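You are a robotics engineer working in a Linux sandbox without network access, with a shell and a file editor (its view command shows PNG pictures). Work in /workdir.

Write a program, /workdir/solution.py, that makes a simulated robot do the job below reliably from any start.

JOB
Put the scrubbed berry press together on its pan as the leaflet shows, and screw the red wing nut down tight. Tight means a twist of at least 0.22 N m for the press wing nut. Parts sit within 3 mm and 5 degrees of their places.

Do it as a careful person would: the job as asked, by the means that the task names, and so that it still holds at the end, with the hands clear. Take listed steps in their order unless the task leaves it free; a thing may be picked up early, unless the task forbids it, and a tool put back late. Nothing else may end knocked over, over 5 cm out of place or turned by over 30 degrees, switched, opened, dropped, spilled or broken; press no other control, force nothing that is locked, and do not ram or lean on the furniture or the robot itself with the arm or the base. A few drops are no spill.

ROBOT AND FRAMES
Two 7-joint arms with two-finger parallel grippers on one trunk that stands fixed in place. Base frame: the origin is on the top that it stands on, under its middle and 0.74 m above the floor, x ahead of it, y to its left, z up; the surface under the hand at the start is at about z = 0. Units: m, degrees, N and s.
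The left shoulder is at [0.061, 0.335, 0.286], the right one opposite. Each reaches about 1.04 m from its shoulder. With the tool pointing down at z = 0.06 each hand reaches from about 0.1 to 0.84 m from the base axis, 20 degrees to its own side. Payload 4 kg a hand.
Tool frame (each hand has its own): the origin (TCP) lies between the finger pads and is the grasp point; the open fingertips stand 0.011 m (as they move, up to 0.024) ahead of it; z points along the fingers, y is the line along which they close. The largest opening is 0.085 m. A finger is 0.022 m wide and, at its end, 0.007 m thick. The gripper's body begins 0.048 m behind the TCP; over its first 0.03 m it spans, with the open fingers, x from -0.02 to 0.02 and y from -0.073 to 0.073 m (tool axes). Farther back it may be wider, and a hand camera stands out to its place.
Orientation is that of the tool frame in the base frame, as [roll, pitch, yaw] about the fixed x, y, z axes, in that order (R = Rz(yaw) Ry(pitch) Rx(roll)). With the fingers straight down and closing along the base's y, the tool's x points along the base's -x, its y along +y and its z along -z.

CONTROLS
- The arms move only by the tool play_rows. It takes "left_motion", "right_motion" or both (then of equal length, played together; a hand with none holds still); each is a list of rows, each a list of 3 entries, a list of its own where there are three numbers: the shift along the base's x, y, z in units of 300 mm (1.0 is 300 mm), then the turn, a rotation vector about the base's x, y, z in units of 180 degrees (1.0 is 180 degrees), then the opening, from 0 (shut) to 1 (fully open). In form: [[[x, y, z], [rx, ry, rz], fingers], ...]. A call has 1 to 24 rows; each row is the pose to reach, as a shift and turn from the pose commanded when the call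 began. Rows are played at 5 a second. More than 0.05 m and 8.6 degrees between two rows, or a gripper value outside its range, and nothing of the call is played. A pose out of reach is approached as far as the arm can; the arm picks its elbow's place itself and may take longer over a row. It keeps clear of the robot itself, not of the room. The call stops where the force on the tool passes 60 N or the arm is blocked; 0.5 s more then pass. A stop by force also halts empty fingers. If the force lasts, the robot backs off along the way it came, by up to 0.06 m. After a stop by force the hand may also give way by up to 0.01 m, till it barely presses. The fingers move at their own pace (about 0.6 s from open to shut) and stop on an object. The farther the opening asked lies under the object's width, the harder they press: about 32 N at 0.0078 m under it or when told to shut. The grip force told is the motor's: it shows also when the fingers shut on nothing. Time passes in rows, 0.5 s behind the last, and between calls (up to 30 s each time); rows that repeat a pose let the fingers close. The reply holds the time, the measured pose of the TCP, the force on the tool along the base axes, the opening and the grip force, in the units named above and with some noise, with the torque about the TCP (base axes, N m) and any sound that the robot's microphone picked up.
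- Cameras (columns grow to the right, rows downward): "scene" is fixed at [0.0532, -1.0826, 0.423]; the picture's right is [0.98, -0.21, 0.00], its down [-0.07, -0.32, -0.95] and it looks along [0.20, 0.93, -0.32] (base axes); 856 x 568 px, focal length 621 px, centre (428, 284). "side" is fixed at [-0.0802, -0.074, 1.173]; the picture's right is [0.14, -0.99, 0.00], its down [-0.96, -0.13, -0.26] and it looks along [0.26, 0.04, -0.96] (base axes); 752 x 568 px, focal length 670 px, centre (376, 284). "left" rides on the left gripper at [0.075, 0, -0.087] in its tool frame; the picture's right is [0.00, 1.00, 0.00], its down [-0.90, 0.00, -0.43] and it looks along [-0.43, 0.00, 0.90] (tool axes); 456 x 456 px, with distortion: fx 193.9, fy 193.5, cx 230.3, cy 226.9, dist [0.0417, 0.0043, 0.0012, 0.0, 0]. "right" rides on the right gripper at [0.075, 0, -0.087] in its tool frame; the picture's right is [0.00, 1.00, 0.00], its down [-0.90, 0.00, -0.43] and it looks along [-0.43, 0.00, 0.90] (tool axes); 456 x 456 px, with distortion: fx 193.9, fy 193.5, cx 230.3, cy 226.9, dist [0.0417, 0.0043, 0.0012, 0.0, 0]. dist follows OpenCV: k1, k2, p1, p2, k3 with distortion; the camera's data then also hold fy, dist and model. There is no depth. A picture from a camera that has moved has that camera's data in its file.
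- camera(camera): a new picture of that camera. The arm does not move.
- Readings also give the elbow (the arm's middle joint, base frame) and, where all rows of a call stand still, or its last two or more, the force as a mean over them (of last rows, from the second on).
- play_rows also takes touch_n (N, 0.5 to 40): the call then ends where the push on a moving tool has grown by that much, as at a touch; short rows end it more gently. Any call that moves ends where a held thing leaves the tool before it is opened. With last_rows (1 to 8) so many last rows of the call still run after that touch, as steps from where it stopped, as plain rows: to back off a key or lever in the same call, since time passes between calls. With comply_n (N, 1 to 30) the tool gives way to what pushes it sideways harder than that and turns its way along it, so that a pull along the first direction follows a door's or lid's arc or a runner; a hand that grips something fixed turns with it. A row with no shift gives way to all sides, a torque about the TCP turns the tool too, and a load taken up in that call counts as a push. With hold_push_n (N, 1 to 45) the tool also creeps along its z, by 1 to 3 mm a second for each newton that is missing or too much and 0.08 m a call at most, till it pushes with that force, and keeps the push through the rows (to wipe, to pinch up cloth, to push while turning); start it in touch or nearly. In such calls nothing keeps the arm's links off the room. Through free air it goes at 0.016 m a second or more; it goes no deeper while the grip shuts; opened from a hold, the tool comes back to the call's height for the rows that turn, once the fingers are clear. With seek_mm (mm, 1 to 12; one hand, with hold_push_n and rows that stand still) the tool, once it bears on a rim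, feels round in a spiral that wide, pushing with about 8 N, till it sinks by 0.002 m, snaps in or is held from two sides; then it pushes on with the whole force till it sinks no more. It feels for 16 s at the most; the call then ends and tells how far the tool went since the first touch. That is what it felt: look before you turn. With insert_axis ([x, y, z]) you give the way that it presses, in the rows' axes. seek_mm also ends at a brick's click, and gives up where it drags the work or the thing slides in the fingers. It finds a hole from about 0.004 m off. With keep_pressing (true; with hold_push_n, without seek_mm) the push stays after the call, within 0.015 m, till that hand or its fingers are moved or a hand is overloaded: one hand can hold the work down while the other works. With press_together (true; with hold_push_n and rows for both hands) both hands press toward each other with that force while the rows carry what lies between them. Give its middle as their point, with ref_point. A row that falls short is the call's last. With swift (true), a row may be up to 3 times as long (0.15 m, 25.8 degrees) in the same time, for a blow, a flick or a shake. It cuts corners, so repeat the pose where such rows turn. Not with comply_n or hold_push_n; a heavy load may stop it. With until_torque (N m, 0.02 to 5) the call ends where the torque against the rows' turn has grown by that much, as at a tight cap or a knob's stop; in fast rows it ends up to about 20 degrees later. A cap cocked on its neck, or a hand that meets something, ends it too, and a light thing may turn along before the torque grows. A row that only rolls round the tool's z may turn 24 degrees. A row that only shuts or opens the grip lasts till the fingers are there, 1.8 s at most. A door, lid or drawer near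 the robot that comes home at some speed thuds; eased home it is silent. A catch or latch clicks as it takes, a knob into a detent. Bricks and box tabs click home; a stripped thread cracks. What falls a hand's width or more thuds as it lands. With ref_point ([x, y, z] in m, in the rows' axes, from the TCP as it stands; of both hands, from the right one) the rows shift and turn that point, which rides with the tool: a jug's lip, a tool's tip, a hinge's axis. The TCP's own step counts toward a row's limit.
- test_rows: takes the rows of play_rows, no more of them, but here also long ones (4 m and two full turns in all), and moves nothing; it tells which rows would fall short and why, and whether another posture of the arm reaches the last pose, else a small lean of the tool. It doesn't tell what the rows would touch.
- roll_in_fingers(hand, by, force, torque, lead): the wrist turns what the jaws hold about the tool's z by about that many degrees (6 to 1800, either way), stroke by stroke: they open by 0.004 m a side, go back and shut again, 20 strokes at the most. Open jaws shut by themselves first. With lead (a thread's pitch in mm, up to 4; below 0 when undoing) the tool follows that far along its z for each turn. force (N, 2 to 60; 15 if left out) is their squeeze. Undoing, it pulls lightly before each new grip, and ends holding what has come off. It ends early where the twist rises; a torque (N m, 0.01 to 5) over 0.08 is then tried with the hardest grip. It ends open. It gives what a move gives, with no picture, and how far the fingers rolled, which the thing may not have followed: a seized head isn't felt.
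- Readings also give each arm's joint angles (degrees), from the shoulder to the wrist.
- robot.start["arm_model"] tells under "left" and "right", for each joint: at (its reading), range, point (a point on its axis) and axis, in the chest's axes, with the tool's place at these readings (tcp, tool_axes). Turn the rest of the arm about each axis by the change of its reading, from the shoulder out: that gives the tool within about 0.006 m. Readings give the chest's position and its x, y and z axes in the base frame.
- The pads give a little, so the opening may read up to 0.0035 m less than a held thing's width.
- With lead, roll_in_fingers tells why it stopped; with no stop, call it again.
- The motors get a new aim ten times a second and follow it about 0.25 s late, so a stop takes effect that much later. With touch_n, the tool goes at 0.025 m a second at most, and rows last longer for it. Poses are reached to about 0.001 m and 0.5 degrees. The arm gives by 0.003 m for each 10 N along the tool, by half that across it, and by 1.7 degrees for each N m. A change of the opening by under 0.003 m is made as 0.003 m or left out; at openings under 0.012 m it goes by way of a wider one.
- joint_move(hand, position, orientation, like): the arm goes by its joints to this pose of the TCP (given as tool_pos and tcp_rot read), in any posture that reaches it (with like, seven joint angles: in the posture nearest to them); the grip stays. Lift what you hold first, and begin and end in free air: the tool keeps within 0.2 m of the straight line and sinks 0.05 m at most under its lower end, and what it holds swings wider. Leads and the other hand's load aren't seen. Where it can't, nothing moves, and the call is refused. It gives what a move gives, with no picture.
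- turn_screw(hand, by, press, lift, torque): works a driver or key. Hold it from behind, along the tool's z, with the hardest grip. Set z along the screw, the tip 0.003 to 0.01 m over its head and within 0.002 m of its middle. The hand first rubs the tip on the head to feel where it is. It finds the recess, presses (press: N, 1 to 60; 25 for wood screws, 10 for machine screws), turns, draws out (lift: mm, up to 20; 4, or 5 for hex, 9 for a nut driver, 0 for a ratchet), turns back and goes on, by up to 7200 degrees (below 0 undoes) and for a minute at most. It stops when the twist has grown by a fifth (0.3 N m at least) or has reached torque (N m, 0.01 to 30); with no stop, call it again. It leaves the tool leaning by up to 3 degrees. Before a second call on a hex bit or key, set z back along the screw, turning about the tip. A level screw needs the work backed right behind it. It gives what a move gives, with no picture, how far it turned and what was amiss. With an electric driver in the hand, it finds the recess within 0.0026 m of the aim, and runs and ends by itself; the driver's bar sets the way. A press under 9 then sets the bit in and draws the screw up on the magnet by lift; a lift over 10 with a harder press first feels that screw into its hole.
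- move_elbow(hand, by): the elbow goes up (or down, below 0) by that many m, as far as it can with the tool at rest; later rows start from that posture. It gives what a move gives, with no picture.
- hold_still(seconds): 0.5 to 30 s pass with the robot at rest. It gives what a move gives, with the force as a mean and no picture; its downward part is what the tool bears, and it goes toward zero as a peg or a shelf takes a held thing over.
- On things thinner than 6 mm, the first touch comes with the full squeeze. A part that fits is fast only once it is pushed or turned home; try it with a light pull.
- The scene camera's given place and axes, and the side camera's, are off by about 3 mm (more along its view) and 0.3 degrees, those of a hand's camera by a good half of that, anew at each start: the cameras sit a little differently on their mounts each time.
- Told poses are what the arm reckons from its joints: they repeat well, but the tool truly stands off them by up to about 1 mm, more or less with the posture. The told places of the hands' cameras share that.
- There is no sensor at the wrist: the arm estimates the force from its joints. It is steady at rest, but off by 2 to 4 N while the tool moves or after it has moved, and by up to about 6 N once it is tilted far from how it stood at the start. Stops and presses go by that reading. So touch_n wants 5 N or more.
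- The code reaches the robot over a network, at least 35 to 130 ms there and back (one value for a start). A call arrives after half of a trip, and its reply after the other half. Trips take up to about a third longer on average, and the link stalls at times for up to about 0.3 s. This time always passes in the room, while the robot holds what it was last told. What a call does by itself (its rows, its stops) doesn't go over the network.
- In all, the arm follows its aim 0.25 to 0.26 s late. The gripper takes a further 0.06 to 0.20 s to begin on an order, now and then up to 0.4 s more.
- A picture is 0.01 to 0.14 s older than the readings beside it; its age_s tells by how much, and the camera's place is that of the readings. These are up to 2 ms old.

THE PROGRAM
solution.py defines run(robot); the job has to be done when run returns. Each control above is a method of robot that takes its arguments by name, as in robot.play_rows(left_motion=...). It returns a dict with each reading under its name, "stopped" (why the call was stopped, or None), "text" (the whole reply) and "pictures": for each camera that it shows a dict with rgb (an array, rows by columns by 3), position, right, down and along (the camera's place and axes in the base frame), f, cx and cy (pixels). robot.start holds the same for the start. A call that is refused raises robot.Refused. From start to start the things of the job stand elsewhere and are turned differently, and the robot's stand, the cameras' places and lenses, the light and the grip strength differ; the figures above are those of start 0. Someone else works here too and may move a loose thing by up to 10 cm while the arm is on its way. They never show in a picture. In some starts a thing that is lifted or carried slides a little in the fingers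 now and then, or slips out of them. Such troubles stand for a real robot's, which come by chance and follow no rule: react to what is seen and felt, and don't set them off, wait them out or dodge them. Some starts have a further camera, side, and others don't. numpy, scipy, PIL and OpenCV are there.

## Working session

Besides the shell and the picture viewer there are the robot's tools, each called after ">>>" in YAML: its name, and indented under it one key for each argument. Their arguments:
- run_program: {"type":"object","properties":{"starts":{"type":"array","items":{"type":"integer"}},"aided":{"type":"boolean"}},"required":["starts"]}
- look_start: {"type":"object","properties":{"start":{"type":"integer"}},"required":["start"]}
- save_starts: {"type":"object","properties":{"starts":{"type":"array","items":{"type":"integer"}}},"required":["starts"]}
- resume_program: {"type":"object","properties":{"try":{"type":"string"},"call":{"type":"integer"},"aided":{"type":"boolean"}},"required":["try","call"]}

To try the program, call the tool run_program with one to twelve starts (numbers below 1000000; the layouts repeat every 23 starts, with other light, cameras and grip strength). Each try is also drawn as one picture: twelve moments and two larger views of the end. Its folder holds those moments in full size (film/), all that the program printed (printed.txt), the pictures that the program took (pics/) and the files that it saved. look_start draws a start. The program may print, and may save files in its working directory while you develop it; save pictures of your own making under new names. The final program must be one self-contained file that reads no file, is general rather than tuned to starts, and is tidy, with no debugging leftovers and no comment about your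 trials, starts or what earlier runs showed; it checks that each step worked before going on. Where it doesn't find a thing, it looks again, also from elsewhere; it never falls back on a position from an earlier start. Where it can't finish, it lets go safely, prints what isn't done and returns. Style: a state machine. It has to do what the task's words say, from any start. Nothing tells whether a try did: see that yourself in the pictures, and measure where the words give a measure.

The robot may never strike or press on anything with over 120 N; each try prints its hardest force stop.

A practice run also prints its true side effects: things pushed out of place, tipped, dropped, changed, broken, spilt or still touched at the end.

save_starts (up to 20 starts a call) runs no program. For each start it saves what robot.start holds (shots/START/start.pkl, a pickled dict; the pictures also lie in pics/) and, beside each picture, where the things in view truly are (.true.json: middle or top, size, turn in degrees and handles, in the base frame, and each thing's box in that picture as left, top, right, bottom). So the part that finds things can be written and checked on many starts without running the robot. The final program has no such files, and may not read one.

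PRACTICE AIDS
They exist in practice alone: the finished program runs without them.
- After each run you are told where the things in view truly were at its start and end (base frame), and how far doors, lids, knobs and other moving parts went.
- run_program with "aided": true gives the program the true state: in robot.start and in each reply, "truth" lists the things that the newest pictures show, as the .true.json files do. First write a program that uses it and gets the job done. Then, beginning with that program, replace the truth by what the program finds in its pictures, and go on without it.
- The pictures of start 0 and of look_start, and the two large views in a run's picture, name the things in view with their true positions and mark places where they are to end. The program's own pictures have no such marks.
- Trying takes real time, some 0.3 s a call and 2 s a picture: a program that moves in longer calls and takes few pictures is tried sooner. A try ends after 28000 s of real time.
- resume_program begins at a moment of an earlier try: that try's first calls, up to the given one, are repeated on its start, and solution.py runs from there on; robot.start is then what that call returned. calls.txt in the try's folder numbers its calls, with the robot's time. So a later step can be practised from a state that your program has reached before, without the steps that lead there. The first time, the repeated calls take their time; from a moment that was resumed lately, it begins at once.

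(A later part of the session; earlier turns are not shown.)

```bash
cd /workdir; cat src/d_view.py src/e_parts.py
```

```text
# ---------------------------------------------------------------- pictures and edge fitting

RAY_STEPS = np.concatenate([np.geomspace(0.001, 0.01, 6, endpoint=False), np.arange(0.01, 0.21, 0.004)])


def lookup(image, pixels):
    """The image's values at pixels of any array shape; zero outside."""
    flat = np.ascontiguousarray(np.clip(pixels, -9, 9000), np.float32).reshape(-1, 2)
    grid = np.pad(flat, ((0, -len(flat) % 512 or 512), (0, 0))).reshape(-1, 512, 2)
    values = cv2.remap(image, grid, None, cv2.INTER_LINEAR).reshape((-1,) + image.shape[2:])
    return values[:len(flat)].reshape(pixels.shape[:-1] + image.shape[2:])


def blurred(image, sigma):
    return cv2.GaussianBlur(image, (0, 0), sigma)


def hand_outlines(opening):
    """The corners of convex pieces that cover the gripper, in the tool frame."""
    y, tip = opening / 2, fingertip(opening)
    sections = [[(0.011, y, y + 0.008, tip), (0.011, y, y + 0.014, tip - 0.038)],
                [(0.014, y + 0.001, y + 0.016, tip - 0.036), (0.02, y + 0.001, y + 0.035, tip - 0.046)],
                [(0.02, y + 0.001, y + 0.035, tip - 0.044), (0.02, 0.006, 0.08, -0.075)],
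                [(0.009, 0, 0.022, -0.048), (0.016, 0, 0.035, -0.068)]]
    return [np.array([(x, side * y, z) for half, near, far, z in piece for x in (-half, half) for y in (near, far)])
            for piece in sections for side in (-1, 1)]


def camera_pose(picture):
    pose = np.eye(4)
    axes = np.column_stack([picture["right"], picture["down"], picture["along"]])
    pose[:3, :3], pose[:3, 3] = Rotation.from_matrix(axes).as_matrix(), picture["position"]
    return pose


@dataclass
class Lens:
    """A hand camera: its place on the tool and its colour cast."""
    mount: np.ndarray
    cast: np.ndarray = field(default_factory=lambda: np.zeros(2))


class View:
    """A picture of a hand camera."""

    def __init__(self, picture, lens, tool, opening):
        self.lens, self.tool = lens, tool
        self.focal = np.array([picture["f"], picture.get("fy", picture["f"])])
        self.centre = np.array([picture["cx"], picture["cy"]]) - 0.25
        self.distortion = np.array(picture.get("dist", np.zeros(5)), float)
        self.image = blurred(picture["rgb"].astype(np.float32), 0.6)
        self.clear = self.uncovered(apply(self.tool, corners) for corners in hand_outlines(opening))
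        self.lines = self._line_directions()

    def uncovered(self, hulls):
        """1 at the pixels that none of the convex hulls covers, else 0."""
        mask = np.zeros(self.image.shape[:2], np.uint8)
        mask[3:-3, 3:-3] = 1
        for corners in hulls:
            corners = corners[(corners - self.eye) @ self.camera[:3, 2] > 0.005]
            if len(corners):
                cv2.fillConvexPoly(mask, cv2.convexHull(self.project(corners).round().astype(np.int32)), 0)
        return cv2.erode(mask, np.ones((5, 5))).astype(np.float32)

    def free_of(self, bodies):
        """1 at the pixels that show neither the hand nor any of the bodies, else 0."""
        return self.clear * self.uncovered(apply(body.pose, hull) for body in bodies for hull in body.shape.hulls)

    def _line_directions(self):
        """For each pixel the doubled angle of its gradient, as a vector that nears length 1 on a distinct edge."""
        level = blurred(self.image.mean(axis=2), 3)[..., None] + 25
        dx, dy = (cv2.Sobel(self.image, cv2.CV_32F, *order) / (8 * level) for order in ((1, 0), (0, 1)))
        doubled = blurred(np.dstack([(dx * dx - dy * dy).mean(axis=2), (2 * dx * dy).mean(axis=2)]), 0.7)
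        return doubled / (length(doubled)[..., None] + 0.02 ** 2)

    @cached_property
    def busy(self):
        """For each pixel how much edge there is about it (0 to 1)."""
        return blurred(length(self.lines), 1.5)

    @cached_property
    def glints(self):
        """Near 1 about small bright spots, else 0."""
        grey = self.image.mean(axis=2)
        ground = cv2.morphologyEx(grey, cv2.MORPH_OPEN, cv2.getStructuringElement(cv2.MORPH_ELLIPSE, (21, 21)))
        ground = np.maximum(ground, cv2.medianBlur(grey.astype(np.uint8), 41))
        return cv2.dilate(np.clip((grey / (ground + 1) - 1.05) / 0.25, 0, 1), np.ones((7, 7)))

    @cached_property
    def holes(self):
        """Near 1 on small dark dots, else 0."""
        grey = np.log(self.image.mean(axis=2) + 8)
        xx, yy, xy = (cv2.Sobel(grey, cv2.CV_32F, *order) / 4 for order in ((2, 0), (0, 2), (1, 1)))
        least_curvature = (xx + yy) / 2 - np.hypot((xx - yy) / 2, xy)
        return np.clip((least_curvature - 0.012) / 0.02, 0, 1)

    @property
    def camera(self):
        return self.tool @ self.lens.mount

    @property
    def eye(self):
        return self.camera[:3, 3]

    def project(self, points):
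        camera = self.camera
        local = (points - camera[:3, 3]) @ camera[:3, :3]
        x, y = np.moveaxis(np.clip(local[..., :2] / np.maximum(local[..., 2:], 1e-4), -4, 4), -1, 0)
        k1, k2, p1, p2, k3 = self.distortion
        r2 = x * x + y * y
        radial = 1 + r2 * (k1 + r2 * (k2 + r2 * k3))
        bent = np.stack([x * radial + 2 * p1 * x * y + p2 * (r2 + 2 * x * x),
                         y * radial + 2 * p2 * x * y + p1 * (r2 + 2 * y * y)], axis=-1)
        return bent * self.focal + self.centre

    def hues(self, points):
        """How much redder than green and how much greener than blue the points look; the table has (0, 0)."""
        return -np.diff(np.log(lookup(self.image, self.project(points)) + 8), axis=-1) - self.lens.cast

    def sees(self, points):
        return lookup(self.clear, self.project(points)) > 0.99

    def outline(self, points, directions):
        """Where edge points fall in the picture, and the edges' normals there."""
        pixels = self.project(points)
        along = unit(self.project(points + 1e-4 * directions) - pixels)
        return pixels, along[..., ::-1] * [1, -1]

    def agreement(self, pixels, normals):
        """Near 1 where the picture has an edge with that normal, about 0 on blank or cluttered ground."""
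        x, y = normals[..., 0], normals[..., 1]
        found = lookup(self.lines, pixels)
        return found[..., 0] * (x * x - y * y) + found[..., 1] * 2 * x * y

    def nearest_edges(self, pixels, normals, reach):
        """How far along each normal the picture's edge lies, in pixels, and how distinct it is (0 to 1)."""
        offsets = np.arange(-reach - 1, reach + 1.01, 0.5)
        probes = pixels[:, None] + offsets[:, None] * normals[:, None]
        along = (normals[:, ::-1] * [1, -1])[:, None]
        profile = sum(lookup(self.image, probes + step * along) for step in (-1, 0, 1)) / 3
        slope = length(profile[:, 2:] - profile[:, :-2]) / (np.sqrt(3) * (profile.mean(axis=(1, 2))[:, None] + 25))
        before, here, after, offsets = slope[:, :-2], slope[:, 1:-1], slope[:, 2:], offsets[2:-2]
        merit = ((here >= before) & (here > after)) * here / (here + 0.06) * np.exp(-(offsets / reach) ** 2)
        best = np.arange(len(pixels)), merit.argmax(axis=1)
        before, here, after = before[best], here[best], after[best]
        fine = np.clip(0.25 * (before - after) / np.minimum(before + after - 2 * here, -1e-9), -0.25, 0.25)
        return offsets[best[1]] + fine, (merit[best] > 0) * here ** 2 / (here ** 2 + 0.025 ** 2)


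@dataclass(eq=False)
class Body:
    """A shape at a pose."""
    shape: Shape
    pose: np.ndarray

    @property
    def middle(self):
        return apply(self.pose, self.shape.middle)

    @property
    def points(self):
        return apply(self.pose, self.shape.points)

    @property
    def upright(self):
        return angle_between(self.pose[:3, 2], UP) < 4

    def distance(self, points, within=np.inf):
        """The signed distance to the body; where that is surely over within, only a lower bound."""
        distances = length(points - self.middle) - self.shape.radius
        near = distances < within
        if near.any():
            distances[near] = self.shape.distance(apply(inverse(self.pose), points[near]))
        return distances

    def visible_edges(self, view, others=(), masked=True):
        """The edge points that the view can tell apart, with their directions, in the body's own frame."""
        eye = view.eye
        curves = self.shape.edges(apply(inverse(self.pose), eye))
        edges, owner = np.vstack(curves), np.repeat(np.arange(len(curves)), [len(curve) for curve in curves])
        points = apply(self.pose, edges[:, :3])
        keep = np.flatnonzero(view.sees(points) | (not masked))
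        for body in (self, *others):
            to_eye = eye - points[keep]
            rays = points[keep, None] + RAY_STEPS[:, None] * unit(to_eye)[:, None]
            depth = -0.0002 if body is self else np.minimum(RAY_STEPS / 4 - 0.001, 0.0015)
            blocked = (body.distance(rays, 0.002) < depth) & (RAY_STEPS < length(to_eye)[:, None])
            keep = keep[~blocked.any(axis=1)]
        edges, owner, points = edges[keep], owner[keep], points[keep]
        pixels, normals = view.outline(points, edges[:, 3:] @ self.pose[:3, :3].T)
        a, b = cKDTree(pixels).query_pairs(4.0, output_type="ndarray").T
        merging = ((owner[a] != owner[b]) & (np.abs((normals[a] * normals[b]).sum(1)) > 0.9)
                   & (np.abs(((pixels[a] - pixels[b]) * normals[a]).sum(1)) < 2.0))
        ranges = length(points - eye)
        return np.delete(edges, np.where(ranges[a] > ranges[b], a, b)[merging], axis=0)


def fit_edges(sightings, place, spread, reaches):
    """The parameters, near zero by about their spread, that lay a body's edges onto the pictures' edges.

    sightings holds pairs of a view and the edges to be found in it. place(parameters, view) gives the body's
    pose for that view, and reaches tells for each round how many pixels away an edge is looked for.
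    """
    spread = np.array(spread, float)
    sightings = [(view, edges) for view, edges in sightings if len(edges)]
    values = np.zeros(len(spread))
    for reach in reaches if sightings else ():
        slopes, offsets, weights = [], [], []
        for view, edges in sightings:
            pose = place(values * spread, view)
            pixels, normals = view.outline(apply(pose, edges[:, :3]), edges[:, 3:] @ pose[:3, :3].T)
            offset, weight = view.nearest_edges(pixels, normals, reach)
            moved = [view.project(apply(place((values + step) * spread, view), edges[:, :3]))
                     for step in 0.01 * np.eye(len(spread))]
            slopes.append(((np.array(moved) - pixels) * normals).sum(axis=2).T / 0.01)
            offsets.append(offset)
            weights.append(weight * (lookup(view.clear, pixels) > 0.99))
        slopes, offsets, weights = np.vstack(slopes), np.concatenate(offsets), np.concatenate(weights)
        step = np.zeros(len(spread))
        for scale in (reach, reach / 2, reach / 3, reach / 3):
            weighted = slopes.T * (weights / (1 + ((offsets - slopes @ step) / scale) ** 2) ** 2)
            step = np.linalg.solve(weighted @ slopes + np.eye(len(spread)), weighted @ offsets - values)
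        values += step
    return values * spread


def support(body, views, others=()):
    """How well the pictures bear the body out (1 at best), and on how many edge points that rests."""
    scores = [np.zeros(0)]
    for view in views:
        edges = body.visible_edges(view, others)
        scores.append(view.agreement(*view.outline(apply(body.pose, edges[:, :3]), edges[:, 3:] @ body.pose[:3, :3].T)))
    scores = np.concatenate(scores)
    return scores.sum() / (len(scores) + 5), len(scores)


def refined(body, views, spread, others=(), reaches=(4, 3, 2), axes=np.eye(3)):
    """The body moved onto its edges in the pictures; spread says how far it may shift and turn on each of the axes."""
    spread = np.array(spread, float)
    free = np.flatnonzero(spread)
    for rounds in (reaches, (2, 1.5, 1.5)):
        start = body.pose @ shift(*body.shape.middle)

        def place(values, _view=None):
            change = np.zeros(6)
            change[free] = values
            return nudged(start, (change.reshape(2, 3) @ axes.T).ravel()) @ shift(*-body.shape.middle)

        sightings = [(view, body.visible_edges(view, others)) for view in views]
        body = Body(body.shape, place(fit_edges(sightings, place, spread[free], rounds)))
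    return body


# ---------------------------------------------------------------- the press and its parts

FLOOR = 0.055
RING_TOP = 0.0686
SPINDLE_TOP = 0.19
OUTLET = 0.090
POCKET = 0.056
POCKET_ANGLES = range(0, 360, 45)

# The pan's frame lies on the table under the spindle, its x axis toward the outlet.
SPINDLE = Tube(0, 0.007, FLOOR, SPINDLE_TOP)
PAN = Shape(
    Tube(0, 0.115, 0.046, FLOOR), Tube(0.108, 0.115, FLOOR, 0.0703), Octagon(0.0463, 0.0663, FLOOR, RING_TOP), SPINDLE,
    Tube(0, 0.014, 0.015, FLOOR, at=(OUTLET, 0)),
    *[Block(size, turn("z", angle) @ shift(*middle)) for angle in (60, 180, 300)
      for size, middle in (((0.05, 0.026, 0.01), (0.116, 0, 0.005)), ((0.03, 0.016, 0.044), (0.102, 0, 0.022)))],
    edges=[circle([0, 0, 0.0703], 0.1078)] + [
        segment(*apply(turn("z", angle), [(flat, -half, RING_TOP), (flat, half, RING_TOP)]))
        for flat, half in ((0.0462, 0.017), (0.0502, 0.016), (0.0615, 0.016), (0.0663, 0.025))
        for angle in POCKET_ANGLES])

# The leaflet's frame lies under the middle of its lower edge, its x axis toward the back.
SHEET = Block((0.002, 0.42, 0.297), shift(z=0.003) @ turn("y", 30) @ shift(z=0.1485))
LEAFLET = Shape(SHEET, Block((0.19, 0.42, 0.002), shift(0.1, 0, 0.001)), Block((0.08, 0.3, 0.15), shift(0.15, 0, 0.075)),
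                edges=SHEET.rims)

TRUNK = Shape(Tube(0, 0.052, 0, 0.047), Tube(0, 0.042, 0, 0.085), Block((0.19, 0.054, 0.024), shift(-0.016, 0.006, 0.091)),
              Rod((0, 0, 0.1), (-0.155, 0, 0.72), 0.018), Ball((-0.11, 0, 0.83), 0.15))

RACK_BLOCK = Block((0.128, 0.184, 0.022), shift(z=0.011))
SLOTS = [shift(x, y, 0.006) for x in (-0.033, 0.033) for y in (-0.069, -0.023, 0.023, 0.069)]
SLOT_DEPTH = 0.016
# A stave stands straight in its slot, or leans as far as the slot's play lets it.
LEANS = np.array([shift(z=0.008) @ turn("x", angle) @ shift(z=-0.008) for angle in (0, -7.5, 7.5)])


def stave_block(pose=np.eye(4)):
    return Block((0.036, 0.01, 0.095), pose @ shift(z=0.0475))


def rack_shape(staves):
    """The rack with its staves (for each slot a pose in the rack's frame, or None) and the empty slots' mouths."""
    return Shape(RACK_BLOCK, *[Block((0.038, 0.012, 0), slot @ shift(z=SLOT_DEPTH)) if pose is None else stave_block(pose)
                               for slot, pose in zip(SLOTS, staves)])


RACK = rack_shape([None] * len(SLOTS))
LUGS = [Block((0.004, 0.028, 0.024), shift(x, 0, 0.032)) for x in (-0.063, 0.063)]
SIEVE_MIDDLE = np.array([0, 0, 0.024])
ON_ITS_SIDE = shift(0, 0, 0.0139) @ turn("y", 96) @ shift(z=-0.0165)
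FACE_DOWN = shift(-0.0475, 0, 0.005) @ turn("y", 90) @ turn("z", 90)
ON_EDGE = shift(-0.0475, 0, 0.018) @ turn("y", 90)
ON_ITS_HUB = shift(-0.015, 0, 0.0155) @ turn("y", 90) @ turn("z", 90)
# Let go on the rim of its hub like this, the nut tips onto its foot.
ON_ITS_RIM = turn("x", 30) @ shift(y=0.0155)


@dataclass(eq=False)
class Grip:
    """The tool's pose in a part's frame, and the part's width between the pads."""
    pose: np.ndarray
    width: float


def grips(width, lowest, depth, tilts, at=(0.0, 0.0), azimuths=(0,), rest=np.eye(4)):
    """Grips, tilted about the closing line, on a part that has the pose rest.

    The pads reach down to lowest, and their point depth behind the fingertips lies over the point at.
    """
    heights = lowest + depth * np.cos(np.radians(tilts)) + 0.011 * np.abs(np.sin(np.radians(tilts)))
    return [Grip(inverse(rest) @ shift(*at, height) @ aimed(azimuth, tilt) @ shift(z=depth - fingertip(width)), width)
            for tilt, height in zip(tilts, heights) for azimuth in azimuths]


def lying_stave_grips(tilt):
    return [grip for width, lowest, rest in ((0.036, 0.0015, FACE_DOWN), (0.01, 0.015, ON_EDGE))
            for x in (0, 0.03, -0.03) for grip in grips(width, lowest, 0.004, (tilt,), (x, 0), (0, 180), rest)]


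@dataclass(eq=False)
class Kind:
    """A kind of thing.

    Its hue is as View.hues gives it. A turn by period about its z axis leaves it the same (0: any turn).
    A body of the kind counts as seen from the support sure on. Its grips are listed best first; the spare ones serve
    only to stand it where it can be gripped anew. lying holds its poses on the bench when toppled, its top toward x,
    and with the lying grips it can be laid down another way.
    """
    name: str
    shape: Shape
    hue: tuple
    period: int = 0
    sure: float = 0.5
    grips: list = field(default_factory=list)
    spare_grips: list = field(default_factory=list)
    lying: tuple = ()
    lying_grips: list = field(default_factory=list)

    @property
    def turns(self):
        return np.array([turn("z", angle) for angle in range(0, 360, self.period or 15)])


METAL = (0.0, 0.0)
STRAINER = Kind(
    "strainer", Shape(Tube(0, 0.0095, 0, 0.012), Tube(0, 0.0145, 0.012, 0.014), Tube(0, 0.0125, 0.014, 0.033)),
    METAL, 0, 0.3, grips(0.025, 0.0165, 0.01, (0, -20, 20, 40, 55, -40)), grips(0.025, 0.0165, 0.006, (65, -40, 75)),
    (ON_ITS_SIDE,), grips(0.025, 0.003, 0.008, (0, 30), (0.008, 0), (0, 180), ON_ITS_SIDE))
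DRAIN_PLATE = Kind(
    "drain plate", Shape(Tube(0.00775, 0.045, 0, 0.0035), Tube(0.00775, 0.0115, 0.0035, 0.02)),
    METAL, 0, 0.5, grips(0.023, 0.0045, 0.009, (50, 56, -42, 0, 14)), grips(0.023, 0.0045, 0.004, (64,)))
PRESS_PLATE = Kind(
    "press plate", Shape(Tube(0.0125, 0.045, 0, 0.016), Tube(0.0125, 0.025, 0.016, 0.03)),
    (0.15, 0.17), 0, 0.55, grips(0.05, 0.017, 0.01, (40, 50, -38, 0, 20)), grips(0.05, 0.017, 0.004, (60, 70)))
SPACER = Kind(
    "spacer", Shape(Tube(0.00775, 0.027, 0, 0.022)),
    (0.26, 0.21), 0, 0.55, grips(0.054, 0.002, 0.01, (40, 25, 50, 0, -35)), grips(0.054, 0.005, 0.004, (56, 64)))
STAVE = Kind(
    "stave", Shape(stave_block()),
    (0.2, 0.29), 180, 0.3, grips(0.01, 0.077, 0.009, (0,)) + grips(0.01, 0.072, 0.01, (-20, 20, -35, 35, 50)),
    grips(0.036, 0.0015, 0.002, (-40, -30), (0.03, 0), rest=FACE_DOWN)
    + grips(0.036, 0.0015, 0.002, (45, 55), (0.03, 0), (180,), FACE_DOWN) + lying_stave_grips(35),
    (FACE_DOWN, ON_EDGE), lying_stave_grips(0))
HOOP = Kind(
    "hoop", Shape(Octagon(0.054, 0.065, 0.017, 0.0205), Octagon(0.062, 0.065, 0, 0.017), *LUGS),
    METAL, 180, 0.45, grips(0.004, 0.0235, 0.01, (0, 20, -20, 35, -35), (0.063, 0), (90, -90)),
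    [grip for angle in (45, 90, 135) for grip in grips(0.011, 0.004, 0.01, (0,), (0.0595, 0), (90, -90), turn("z", angle))])
COLLAR = Kind(
    "collar", Shape(Tube(0.00775, 0.022, 0, 0.01)),
    (0.24, 0.9), 0, 0.5, grips(0.044, 0.001, 0.005, (0,)) + grips(0.044, 0.001, 0.012, (35, 50, -35)),
    grips(0.044, 0.001, 0.003, (54, 60)))
NUT = Kind(
    "wing nut", Shape(Tube(0.0075, 0.0155, 0, 0.03),
                      *[Rod((side * 0.016, 0, 0.022), (side * 0.04, 0, 0.022), 0.006) for side in (-1, 1)],
                      *[Ball((side * 0.0455, 0, 0.022), 0.0095) for side in (-1, 1)]),
    (0.8, 0.08), 180, 0.45, grips(0.031, 0.008, 0.01, (0,)),
    grips(0.031, 0.008, 0.01, (20, -20, 40, 55)) + grips(0.012, 0.015, 0.007, (0,), (0.0265, 0), (0, 180))
    + grips(0.019, 0.01, 0.006, (0, 30, 55), (0.046, 0), (180,))
    + grips(0.03, 0.022, 0.005, (0, 20, -20), (0, 0), (90, -90), ON_ITS_HUB),
    (ON_ITS_HUB,),
    grips(0.031, 0.0095, 0.006, (0, 20, 40), (-0.013, 0), (0,), ON_ITS_HUB)
    + grips(0.021, 0.008, 0.006, (0, 35), (0.007, 0.046), (-90,), ON_ITS_HUB)
    + grips(0.021, 0.008, 0.006, (0, 35), (0.007, -0.046), (90,), ON_ITS_HUB))
FULL_RACK = Kind(
    "stave rack", Shape(RACK_BLOCK, *map(stave_block, SLOTS),
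                        edges=[edge for edge in RACK_BLOCK.rims if edge[:, 2].min() > 0.02]), (0.19, 0.24), 180)


@dataclass(eq=False)
class Seat:
    """Where a part is put, in the pan's frame, and the height at which its origin first meets its guide.

    A part that sinks the rest of the way by itself may be let go as much as short above; the nut is screwed that far.
    """
    kind: Kind
    pose: np.ndarray
    entry: float
    any_turn: bool = False
    short: float = 0.0


STAVE_TOP = FLOOR + 0.095
# In the leaflet's order.
SEATS = [Seat(STRAINER, shift(OUTLET, 0, FLOOR - 0.012), FLOOR),
         Seat(DRAIN_PLATE, shift(z=FLOOR), SPINDLE_TOP, short=0.003),
         Seat(PRESS_PLATE, shift(z=FLOOR + 0.004), SPINDLE_TOP, short=0.003),
         *[Seat(SPACER, shift(z=FLOOR + 0.034 + 0.022 * below), SPINDLE_TOP, short=0.003) for below in range(3)],
         *[Seat(STAVE, turn("z", angle) @ shift(POCKET, 0, FLOOR) @ turn("z", 90), RING_TOP) for angle in POCKET_ANGLES],
         Seat(HOOP, shift(z=STAVE_TOP - 0.017) @ turn("z", 90), STAVE_TOP),
         Seat(COLLAR, shift(z=FLOOR + 0.1), SPINDLE_TOP, short=0.003),
         Seat(NUT, shift(z=FLOOR + 0.11), SPINDLE_TOP, any_turn=True, short=0.011)]
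```

```bash
cd /workdir; cat src/f_find.py src/g_arm.py
```

```text
# ---------------------------------------------------------------- finding things

def grid(centre, half, spacing, z=0.0):
    """Points of a level square or oblong about centre."""
    steps = [np.arange(-count, count + 1) * spacing for count in np.round(np.broadcast_to(half, 2) / spacing)]
    return np.stack(np.meshgrid(centre[0] + steps[0], centre[1] + steps[1], [z], indexing="ij"), axis=-1)[:, :, 0]


def placement(body, offsets, line_maps, others=(), samples=100):
    """The body shifted by that of the offsets which best fits the line maps (one for each view), and its score."""
    total, count = np.zeros(len(offsets)), np.full(len(offsets), 0.3 * samples)
    for view, lines in line_maps.items():
        edges = body.visible_edges(view, others, masked=False)
        edges = edges[::len(edges) // samples + 1]
        points = apply(body.pose, edges[:, :3])
        x, y = view.outline(points, edges[:, 3:] @ body.pose[:3, :3].T)[1].T
        pixels = view.project(points + offsets[:, None])
        found, clear = lookup(lines, pixels), lookup(view.clear, pixels)
        total += ((found[..., 0] * (x * x - y * y) + found[..., 1] * 2 * x * y) * clear).sum(axis=1)
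        count += clear.sum(axis=1)
    scores = total / count
    return scores.max(), Body(body.shape, shift(*offsets[scores.argmax()]) @ body.pose)


def best_placement(shape, poses, half, spacing, views, others=(), axes=np.eye(3)):
    """The body that fits the pictures best, of those at the poses or up to half off them along the first two axes."""
    offsets = grid((0, 0), half, spacing).reshape(-1, 3) @ axes.T
    line_maps = {view: blurred(view.lines, max(1.0, 0.5 * spacing * view.focal[0] / length(view.eye - poses[0][:3, 3])))
                 for view in views}
    return max((placement(Body(shape, pose), offsets, line_maps, others) for pose in poses), key=first)[1]


def relocated(body, views, others, turning=3.0, within=0.003):
    """The body where the views show it, if that is within a short way of its pose. It may turn about the upright."""
    body = best_placement(body.shape, [body.pose], within, 0.001, views, others)
    return refined(body, views, (0.002, 0.002, 0, 0, 0, turning), others, reaches=(3, 2))


def leaned(stave, slot, views, others):
    """The pose of the stave in its slot. It is taken to lean as before, unless the views clearly show otherwise."""
    poses = sorted((slot @ STAVE.turns[:, None] @ LEANS).reshape(-1, 4, 4), key=lambda pose: np.abs(pose - stave.pose).sum())
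    before = support(Body(stave.shape, poses[0]), views, others)[0]
    if before > 0.5:
        return poses[0]
    score, pose = max(((support(Body(stave.shape, pose), views, others)[0], pose) for pose in poses[1:3]), key=first)
    return pose if score > max(before + 0.15, 0.4) else poses[0]


def nearest_views(point, views, count=6):
    return sorted((view for view in views if view.sees(point)), key=lambda view: length(view.eye - point))[:count]


def learn_cast(view):
    """Takes the colour of the bare table, which fills most of the view, as neutral."""
    points = grid((0.28, view.eye[1]), (0.26, 0.4), 0.01).reshape(-1, 3)
    view.lens.cast = view.lens.cast + np.median(view.hues(points[view.sees(points)]), axis=0)


def find_pan(views):
    """The pan with its outlet on any of the ring's flats, or None."""
    points = grid((0.35, 0.0), (0.4, 0.7), 0.005, 0.06)
    votes = sum(view.sees(points) * np.where(view.hues(points)[..., 0] < -0.12, 1.0, -1.0) for view in views)
    disc = length(grid((0, 0), 0.14, 0.005))
    kernel = np.select([disc < 0.11, (disc > 0.125) & (disc < 0.14)], [1.0, -1.0])
    match = cv2.filter2D(np.sign(votes), -1, kernel, borderType=cv2.BORDER_CONSTANT)
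    x, y, _ = points[np.unravel_index(match.argmax(), match.shape)]
    pan = best_placement(PAN, [shift(x, y) @ turn("z", angle) for angle in range(160, 205, 5)], 0.033, 0.003, views)
    pan = refined(pan, views, (0.005, 0.005, 0, 0, 0, 4))
    score, count = support(pan, views)
    return pan if score > 0.3 and count > 150 else None


def sighted_pan(pan, view, others=()):
    """The pan where this one view shows it, which shares the errors of the hand that took the view."""
    pan = best_placement(PAN, [pan.pose], 0.007, 0.001, [view], others)
    return refined(pan, [view], (0.002, 0.002, 0.002, 0, 0, 0.5), others, reaches=(2.5, 2, 2))


def calibrate(lens, pan, views):
    """Learns where the camera truly sits from views of the pan from several sides; gives the pan."""
    slopes = np.vstack([np.hstack([np.eye(3, 2), -view.tool[:3, :3]]) for view in views])
    offsets = np.concatenate([sighted_pan(pan, view).middle - pan.middle for view in views])
    found = np.linalg.solve(slopes.T @ slopes + np.diag([0, 0, 0.02, 0.02, 0.02]), slopes.T @ offsets)
    pan, lens.mount = Body(PAN, shift(*found[:2]) @ pan.pose), shift(*found[2:]) @ lens.mount
    for reaches in ((3, 2, 2), (1.5, 1.5)):
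        def moved(values, start=pan.pose):
            return nudged(start, [values[0], values[1], 0, 0, 0, values[2]])

        def place(values, view):
            return view.camera @ inverse(nudged(np.eye(4), values[3:])) @ inverse(view.camera) @ moved(values)

        found = fit_edges([(view, pan.visible_edges(view)) for view in views], place,
                          (0.002, 0.002, 3, 0.002, 0.002, 0.002, 0.05, 0.05, 0.1), reaches)
        pan, lens.mount = Body(PAN, moved(found)), lens.mount @ nudged(np.eye(4), found[3:])
    return pan


def turn_to_outlet(pan, views):
    """The turn that makes the pan's x axis point to the hole in its floor, or None. Stains have less contrast."""
    patch = grid((OUTLET, 0), 0.008, 0.002, FLOOR).reshape(-1, 3)
    turns = [turn("z", angle) for angle in POCKET_ANGLES]
    greys = np.array([[lookup(view.image, view.project(apply(pan.pose @ turned, patch))).mean(axis=1) for view in views]
                      for turned in turns])
    contrasts = np.median(greys.std(axis=2) / (greys.mean(axis=2) + 1), axis=1)
    return turns[contrasts.argmax()] if contrasts.max() > 1.5 * np.sort(contrasts)[-2] else None


def find_leaflet(views, pan):
    """The leaflet on its stand behind the pan, or None."""
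    centre = pan.pose[:3, 3] + [0.22, 0, 0]
    views = nearest_views(centre, views, 8)
    poses = [shift(*centre) @ turn("z", angle) for angle in range(-15, 16, 3)]
    leaflet = best_placement(LEAFLET, poses, (0.12, 0.36), 0.01, views)
    leaflet = refined(leaflet, views, (0.01, 0.01, 0, 0, 0, 3), reaches=(6, 4, 3))
    return leaflet if support(leaflet, views)[0] > 0.5 else None


def tinted(kind, view, points):
    return length(view.hues(points) - kind.hue) < 0.06 + 0.2 * length(np.array(kind.hue))


def likeness(kind, views, cells, others, glinting):
    """In what share of the views each cell looks like the kind. Metal is as grey as the bench, but not blank."""
    votes, count = np.zeros(cells.shape[:2]), np.full(cells.shape[:2], 0.3)
    for view in views:
        pixels = view.project(cells)
        weight = lookup(view.free_of(others), pixels) * np.clip(unit(view.eye - cells)[..., 2] * 2 - 0.8, 0, 1)
        alike = tinted(kind, view, cells)
        if kind.hue == METAL:
            alike = alike * lookup(view.glints if glinting else view.busy, pixels)
        votes += weight * alike
        count += weight
    return votes / count


def patches(kind, views, centre, half, others, lying=False):
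    """Places on the bench about centre that look like the kind, each after its merit; the best first.

    A standing strainer is best known by the glint on its top.
    """
    spacing, glinting = 0.004, kind is STRAINER and not lying
    cells = grid(centre, half, spacing, 0.034 if glinting else min(kind.shape.middle[2], 0.02))
    radius = kind.shape.radius if lying else length(kind.shape.points[:, :2]).max()
    inside = length(grid((0, 0), 1.5 * radius + 0.008, spacing)) < radius
    kernel = inside / inside.sum() - 0.5 * ~inside / (~inside).sum()
    match = cv2.filter2D(likeness(kind, views, cells, others, glinting), -1, kernel, borderType=cv2.BORDER_CONSTANT)
    while match.max() > 0.03:
        cell = cells[np.unravel_index(match.argmax(), match.shape)]
        yield match.max(), cell
        match[length(cells - cell) < 1.3 * radius + 0.01] = 0


def tinted_share(kind, body, views, others):
    points = body.middle + 0.7 * (body.points - body.middle)
    shown = np.array([lookup(view.free_of(others), view.project(points)) for view in views])
    return (shown * [tinted(kind, view, points) for view in views]).sum() / (shown.sum() + 1)


def overlap(body, others):
    """How deep the body lies in any of the others."""
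    return -min(other.distance(body.points, 0.01).min() for other in others)


def turned_to_lugs(hoop, views, others):
    """The pose of the hoop that has its lugs on the right two of its eight flats."""
    lugs = Shape(*hoop.shape.solids, edges=[edge for lug in LUGS for edge in lug.rims if edge[:, 2].max() > 0.022])
    return max((hoop.pose @ turn("z", angle) for angle in range(0, HOOP.period, 45)),
               key=lambda pose: support(Body(lugs, pose), views, others)[0])


def candidates(kind, views, centre, half, others, count, lying=False):
    """Up to count bodies of the kind that stand, or lie, on the bench about centre; the likeliest first."""
    rest, period, found = kind.lying[0] if lying else np.eye(4), 360 if lying else kind.period, []
    for merit, cell in itertools.islice(patches(kind, views, centre, half, others), count + 3):
        near = nearest_views(cell, views)
        poses = [shift(*cell[:2]) @ turn("z", angle) @ rest for angle in range(0, period or 1, 9)]
        body = best_placement(kind.shape, poses, 0.012 + length(kind.shape.points[:, :2]).max() / 5, 0.003, near, others)
        body = refined(body, near, (0.004, 0.004, 0, 0, 0, 5 * bool(kind.period)), others)
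        if kind is HOOP:
            body.pose = turned_to_lugs(body, near, others)
        if overlap(body, others) < 0.007 and tinted_share(kind, body, near, others) > 0.3:
            score, points = support(body, near, others)
            found.append((score * points / (points + 60) + 0.6 * merit, body))
    return [body for score, body in sorted(found, key=first, reverse=True) if score > kind.sure + 0.15][:count]


def sieve_wall(views, centre, others):
    """The middle of the holed wall that a lying strainer near centre turns upward, and the heading of its axis.

    The holes fill a band that is longer about the axis than along it. Without enough holes, both are None.
    """
    cells = grid(centre, 0.04, 0.001, 0.024)
    holes = np.mean([lookup(view.holes * view.free_of(others), view.project(cells)) for view in views], axis=0)
    density = blurred(holes, 5)
    if density.max() < 0.06:
        return None, None
    middle = cells[np.unravel_index(density.argmax(), density.shape)]
    band = length(cells - middle) < 0.015
    return middle, heading(np.linalg.eigh(np.cov(cells[band][:, :2].T, aweights=holes[band]))[1][:, 0])


def lying_strainer(views, centre, others):
    """The strainer if near views show it on its side about centre, else None. Its edges alone would mislead."""
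    middle, axis = sieve_wall(views, centre, others)
    if middle is None:
        return None
    rest = shift(*-apply(ON_ITS_SIDE, SIEVE_MIDDLE)[:2]) @ ON_ITS_SIDE
    poses = [shift(*middle[:2]) @ turn("z", axis + flip + angle) @ rest for flip in (0, 180) for angle in range(-21, 22, 3)]
    return best_placement(STRAINER.shape, poses, 0.001, 0.001, views, others)


def unexplained_lines(view, others):
    """The view's line map without the edges of the known bodies."""
    mask = np.ones(view.clear.shape, np.float32)
    for body in others:
        for pixel in view.project(apply(body.pose, body.visible_edges(view, others)[:, :3])).round().astype(int):
            cv2.circle(mask, pixel.tolist(), 2, 0, -1)
    return blurred(view.lines * mask[..., None], 1.5)


def laid_down(kind, body):
    """The body laid exactly on the bench if it lies about so, else None."""
    for lying in kind.lying:
        laid = Body(body.shape, shift(*body.middle[:2]) @ turn("z", heading(body.pose[:2, 2])) @ lying)
        if laid.distance(body.points).max() < 0.0035:
            return laid
    return None


def toppled(kind, views, foot, others):
    """Bodies of the kind that lie or lean near where its foot came down, each with its foot toward that point."""
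    shape, spacing = kind.shape, 0.005
    cells = np.stack([grid(foot, 0.15, spacing, z) for z in np.arange(spacing, 0.17, spacing)], axis=2)
    tints = np.array([tinted(kind, view, cells) for view in views])
    alike = (tints & [view.sees(cells) for view in views]).sum(axis=0)
    unlike = (~tints & [lookup(view.free_of(others), view.project(cells)) > 0.99 for view in views]).sum(axis=0)
    room = (alike >= 2) & (unlike <= (alike > 2)) & (np.min([body.distance(cells, 0.01) for body in others], 0) > 0)
    middles, padded = np.argwhere(room[..., :24]), np.pad(room, 10)
    line_maps = {view: unexplained_lines(view, others) for view in views}
    core, found = np.array([(x, 0, z) for x in (-0.01, 0.01) for z in (-0.038, 0, 0.038)]), []
    for tilt, roll in itertools.product((2, *range(10, 91, 10)), np.arange(0, 180, 22.5)):
        for yaw in np.arange(0, 360 if tilt < 90 else 180, 10 / np.sin(np.radians(tilt))):
            attitude = turn("z", yaw) @ turn("y", tilt) @ turn("z", roll)
            steps = np.round(apply(attitude, core) / spacing).astype(int) + 10
            places = cells[tuple(middles[padded[tuple((middles[:, None] + steps).T)].all(axis=0)].T)]
            if len(places):
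                centre = places.mean(axis=0)
                body = Body(shape, shift(*centre) @ attitude @ shift(*-shape.middle))
                found.append(placement(body, places - centre, line_maps, samples=30))
    for _, body in sorted(found, key=first, reverse=True)[:12]:
        body = refined(body, views, (0.004,) * 3 + (10,) * 3, others, reaches=(4, 3, 3, 2))
        if length(apply(body.pose, 2 * shape.middle) - foot * [1, 1, 0]) < length(body.pose[:3, 3] - foot * [1, 1, 0]):
            body.pose = body.pose @ shift(*2 * shape.middle) @ turn("x", 180)
        body = laid_down(kind, body) or body
        if body.points[:, 2].min() > -0.005 and overlap(body, others) < 0.009:
            yield body


def likeliest(kind, bodies, views, others, favoured=()):
    """That of the bodies which the views bear out best, or None if they bear out none. The favoured need less."""
    scores = [(score * count / (count + 20) + 0.1 * (body in favoured), body)
              for body in (*bodies, *favoured) for score, count in [support(body, views, others)]]
    score, body = max(scores, key=first, default=(0, None))
    return body if score > (0.52 if kind is STAVE else kind.sure) else None


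def swung(body, view, pivot):
    """The held body as the view shows it: it may have swung about the pivot, where the pads hold it."""
    axes = view.tool[:3, :3]
    poses = [nudged(shift(*pivot), np.append(np.zeros(3), angle * axes[:, 1])) @ shift(*-pivot) @ body.pose
             for angle in range(-20, 21, 2)]
    found = best_placement(body.shape, poses, 0.003, 0.0015, [view], axes=axes[:, [0, 2, 1]])
    bodies = [refined(start, [view], (0.001, 0, 0.001, 0, 1.5, 0), reaches=(3, 2), axes=axes) for start in (body, found)]
    return bodies[int(support(bodies[1], [view])[0] > support(bodies[0], [view])[0] + 0.08)]


def slid(body, view):
    """The held body as the view shows it: it may have slid down between the pads."""
    edges = body.visible_edges(view)
    points = apply(body.pose, edges[:, :3])
    pixels, normals = view.outline(points, edges[:, 3:] @ body.pose[:3, :3].T)
    telling = np.minimum(((view.project(points - 0.001 * UP) - pixels) * normals).sum(axis=1) ** 2, 0.25)
    drops = np.arange(-0.001, 0.025, 0.0005)
    pixels = view.project(points - drops[:, None, None] * UP)
    weights = telling * lookup(view.clear, pixels)
    scores = (view.agreement(pixels, normals) * weights).sum(axis=1) / (weights.sum(axis=1) + 0.3)
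    best = (scores - 0.12 * np.minimum(np.abs(drops) / 0.003, 1)).argmax()
    return Body(body.shape, shift(z=-drops[best]) @ body.pose)


# ---------------------------------------------------------------- driving the arms

TOUCH = 7.0


class Setback(Exception):
    """A step that did not work as planned."""


class OutOfReach(Setback):
    """A move that the arm could not follow to its end."""


class Readings:
    """The robot, and the newest of each of its readings."""

    def __init__(self, robot):
        self.robot, self.values = robot, dict(robot.start)

    def call(self, control, **arguments):
        try:
            reply = getattr(self.robot, control)(**arguments)
        except self.robot.Refused as refusal:
            raise Setback(f"{control} was refused: {refusal}") from None
        self.values.update(reply)
        return reply


class Arm:
    ROWS_PER_CALL = 24

    def __init__(self, readings, hand):
        self.readings, self.hand = readings, hand
        self.side = 1 if hand == "left" else -1
        self.kinematics = Kinematics(readings.robot.start, hand)
        self.aim, self.grip = self.pose, min(self.opening, FULL_OPENING)
        picture = readings.robot.start["pictures"].get(hand) or self._picture()
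        self.lens = Lens(inverse(self.pose) @ camera_pose(picture))
        self.first_view = View(picture, self.lens, self.pose, self.grip)
        foot = self.kinematics.points[0, :2]
        self.base = Body(Shape(Tube(0, 0.047, 0, 0.2, foot), Tube(0, 0.058, 0.2, 0.33, foot)), np.eye(4))

    def _reading(self, name):
        return np.array(self.readings.values[f"{self.hand}_{name}"], float)

    @property
    def pose(self):
        pose = shift(*self._reading("tool_pos"))
        pose[:3, :3] = Rotation.from_euler("xyz", self._reading("tcp_rot"), degrees=True).as_matrix()
        return pose

    @property
    def height(self):
        return self._reading("tool_pos")[2]

    @property
    def posture(self):
        return np.radians(self._reading("joint angles"))

    @property
    def wrist_turn(self):
        """How far the last joint is turned counterclockwise, as seen from above."""
        return np.degrees(self.posture[6]) * np.sign(self.kinematics.chain(self.posture[None])[2][0, 6, 2])

    @property
    def opening(self):
        return float(self._reading("gripper_width"))

    @property
    def force(self):
        return self._reading("wrist_force")

    @property
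    def torque(self):
        return self._reading("ft_torque")

    def body(self):
        """The whole arm, as it stands now, as an obstacle."""
        (tool,), (points,), _ = self.kinematics.chain(self.posture[None])
        palm = apply(tool, (0, 0, -0.11))
        return Body(Shape(Rod(points[1], points[3], 0.065), Rod(points[3], points[5], 0.06), Rod(points[5], palm, 0.06),
                          Ball(palm, 0.11), Ball(apply(tool, (0, 0, -0.03)), 0.08)), np.eye(4))

    def _picture(self):
        return self.readings.call("camera", camera=self.hand)["pictures"][self.hand]

    def look(self):
        return View(self._picture(), self.lens, self.pose, min(self.opening, FULL_OPENING))

    def _rows(self, poses):
        changes = difference(np.array(poses), self.aim) / [0.3, 0.3, 0.3, 180, 180, 180]
        return [[change[:3].tolist(), change[3:].tolist(), self.grip / FULL_OPENING] for change in changes]

    def _calls(self, goals, stride, sweep, pause):
        """The poses on the way through the goals, in lots that one call can play."""
        poses, start = [], self.aim
        for goal in goals:
            change = difference(goal, start)
            count = int(np.ceil(max(length(change[:3]) / stride, length(change[3:]) / sweep, 1e-6)))
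            poses += [nudged(start, change * step / count) for step in range(1, count + 1)]
            start = goal
        poses += poses[-1:] * pause
        size = min(self.ROWS_PER_CALL, int(170 / sweep))
        return [poses[begin:begin + size] for begin in range(0, len(poses), size)]

    def move(self, *goals, stride=0.04, sweep=7.0, pause=0, **options):
        """Moves along straight lines through the goals; tells why it stopped early, else None."""
        for poses in self._calls(goals, stride, sweep, pause):
            reply = self.readings.call("play_rows", **{f"{self.hand}_motion": self._rows(poses)}, **options)
            short = next((f"{name}: {text}" for name, text in reply.items() if "out of reach" in name), None)
            if reply["stopped"] or short:
                self.aim = self.pose
                return reply["stopped"] or short
            self.aim = poses[-1]
        return None

    def go(self, *goals, **options):
        """A move through free air, which has to arrive."""
        why = self.move(*goals, **options)
        if why:
            raise (OutOfReach if "out of reach" in why else Setback)(why)
        if length(difference(self.aim, self.pose)[:3]) > 0.002:
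            self.aim = self.pose

    def feel(self, *goals, stride=0.005):
        """A slow move that ends at a touch; tells whether there was one."""
        why = self.move(*goals, stride=stride, touch_n=TOUCH)
        if why and "as much as was asked" not in why:
            raise Setback(why)
        return bool(why)

    def settle(self, goal, point):
        """Comes down onto the goal, as judged at a point of the tool frame.

        Friction makes the joints stop short in a way that repeats, so each correction also comes from above.
        """
        for _ in range(3):
            self.aim, above = self.pose, shift(z=0.006) @ goal
            self.go(above, above, goal, stride=0.012, pause=1)
            if length(apply(goal, point) - apply(self.pose, point)) < 0.0005:
                break

    def rise_to(self, height, stride=0.015):
        if self.height < height:
            self.aim = self.pose
            self.go(shift(z=height - self.height) @ self.aim, stride=stride)

    def sink_to(self, height, stride=0.005):
        """Feels its way straight down. A touch is tried once more, as the force estimate may have been wrong."""
        for _ in range(4):
            before = self.height
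            if before < height + 0.001 or not self.feel(shift(z=height - before) @ self.aim, stride=stride):
                return
            if before - self.height < 0.002:
                return
            stride = min(stride, 0.002)

    def twist(self, axis, degrees, sweep, **options):
        """Rolls the tool about the z axis of the pose axis; tells whether the torque stopped it."""
        self.aim = self.pose
        goals = [axis @ turn("z", angle) @ inverse(axis) @ self.aim for angle in np.linspace(0, degrees, 4)[1:]]
        why = self.move(*goals, sweep=sweep, **options)
        self.aim = self.pose
        if why and "the torque grew" not in why:
            raise Setback(why)
        return bool(why)

    def set_opening(self, opening, pause=2):
        self.grip = float(np.clip(opening, 0, FULL_OPENING))
        self.move(self.aim, pause=pause)

    def swing(self, posture):
        """Goes to the posture on a straight line of the joints, in pieces short enough to be taken directly."""
        start = self.posture
        pieces = int(np.ceil((np.abs(posture - start) / np.radians([50, 40, 50, 50, 80, 60, 150])).max() + 1e-9))
        for like in np.linspace(start, posture, pieces + 1)[1:]:
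            goal = self.kinematics.pose(like)
            try:
                why = self.readings.call(
                    "joint_move", hand=self.hand, position=goal[:3, 3].tolist(), like=np.degrees(like).tolist(),
                    orientation=Rotation.from_matrix(goal[:3, :3]).as_euler("xyz", degrees=True).tolist())["stopped"]
            except Setback:
                why = self.move(*self.kinematics.chain(np.linspace(self.posture, like, 7)[1:])[0])
            arrived = not why and length(difference(goal, self.pose)[:3]) < 0.003
            self.aim = goal if arrived else self.pose
            joints = self.kinematics.chain(np.array([self.posture, like]))[1]
            if why or length(joints[1] - joints[0]).max() > 0.1:
                raise Setback(why or "the arm took another posture")
```

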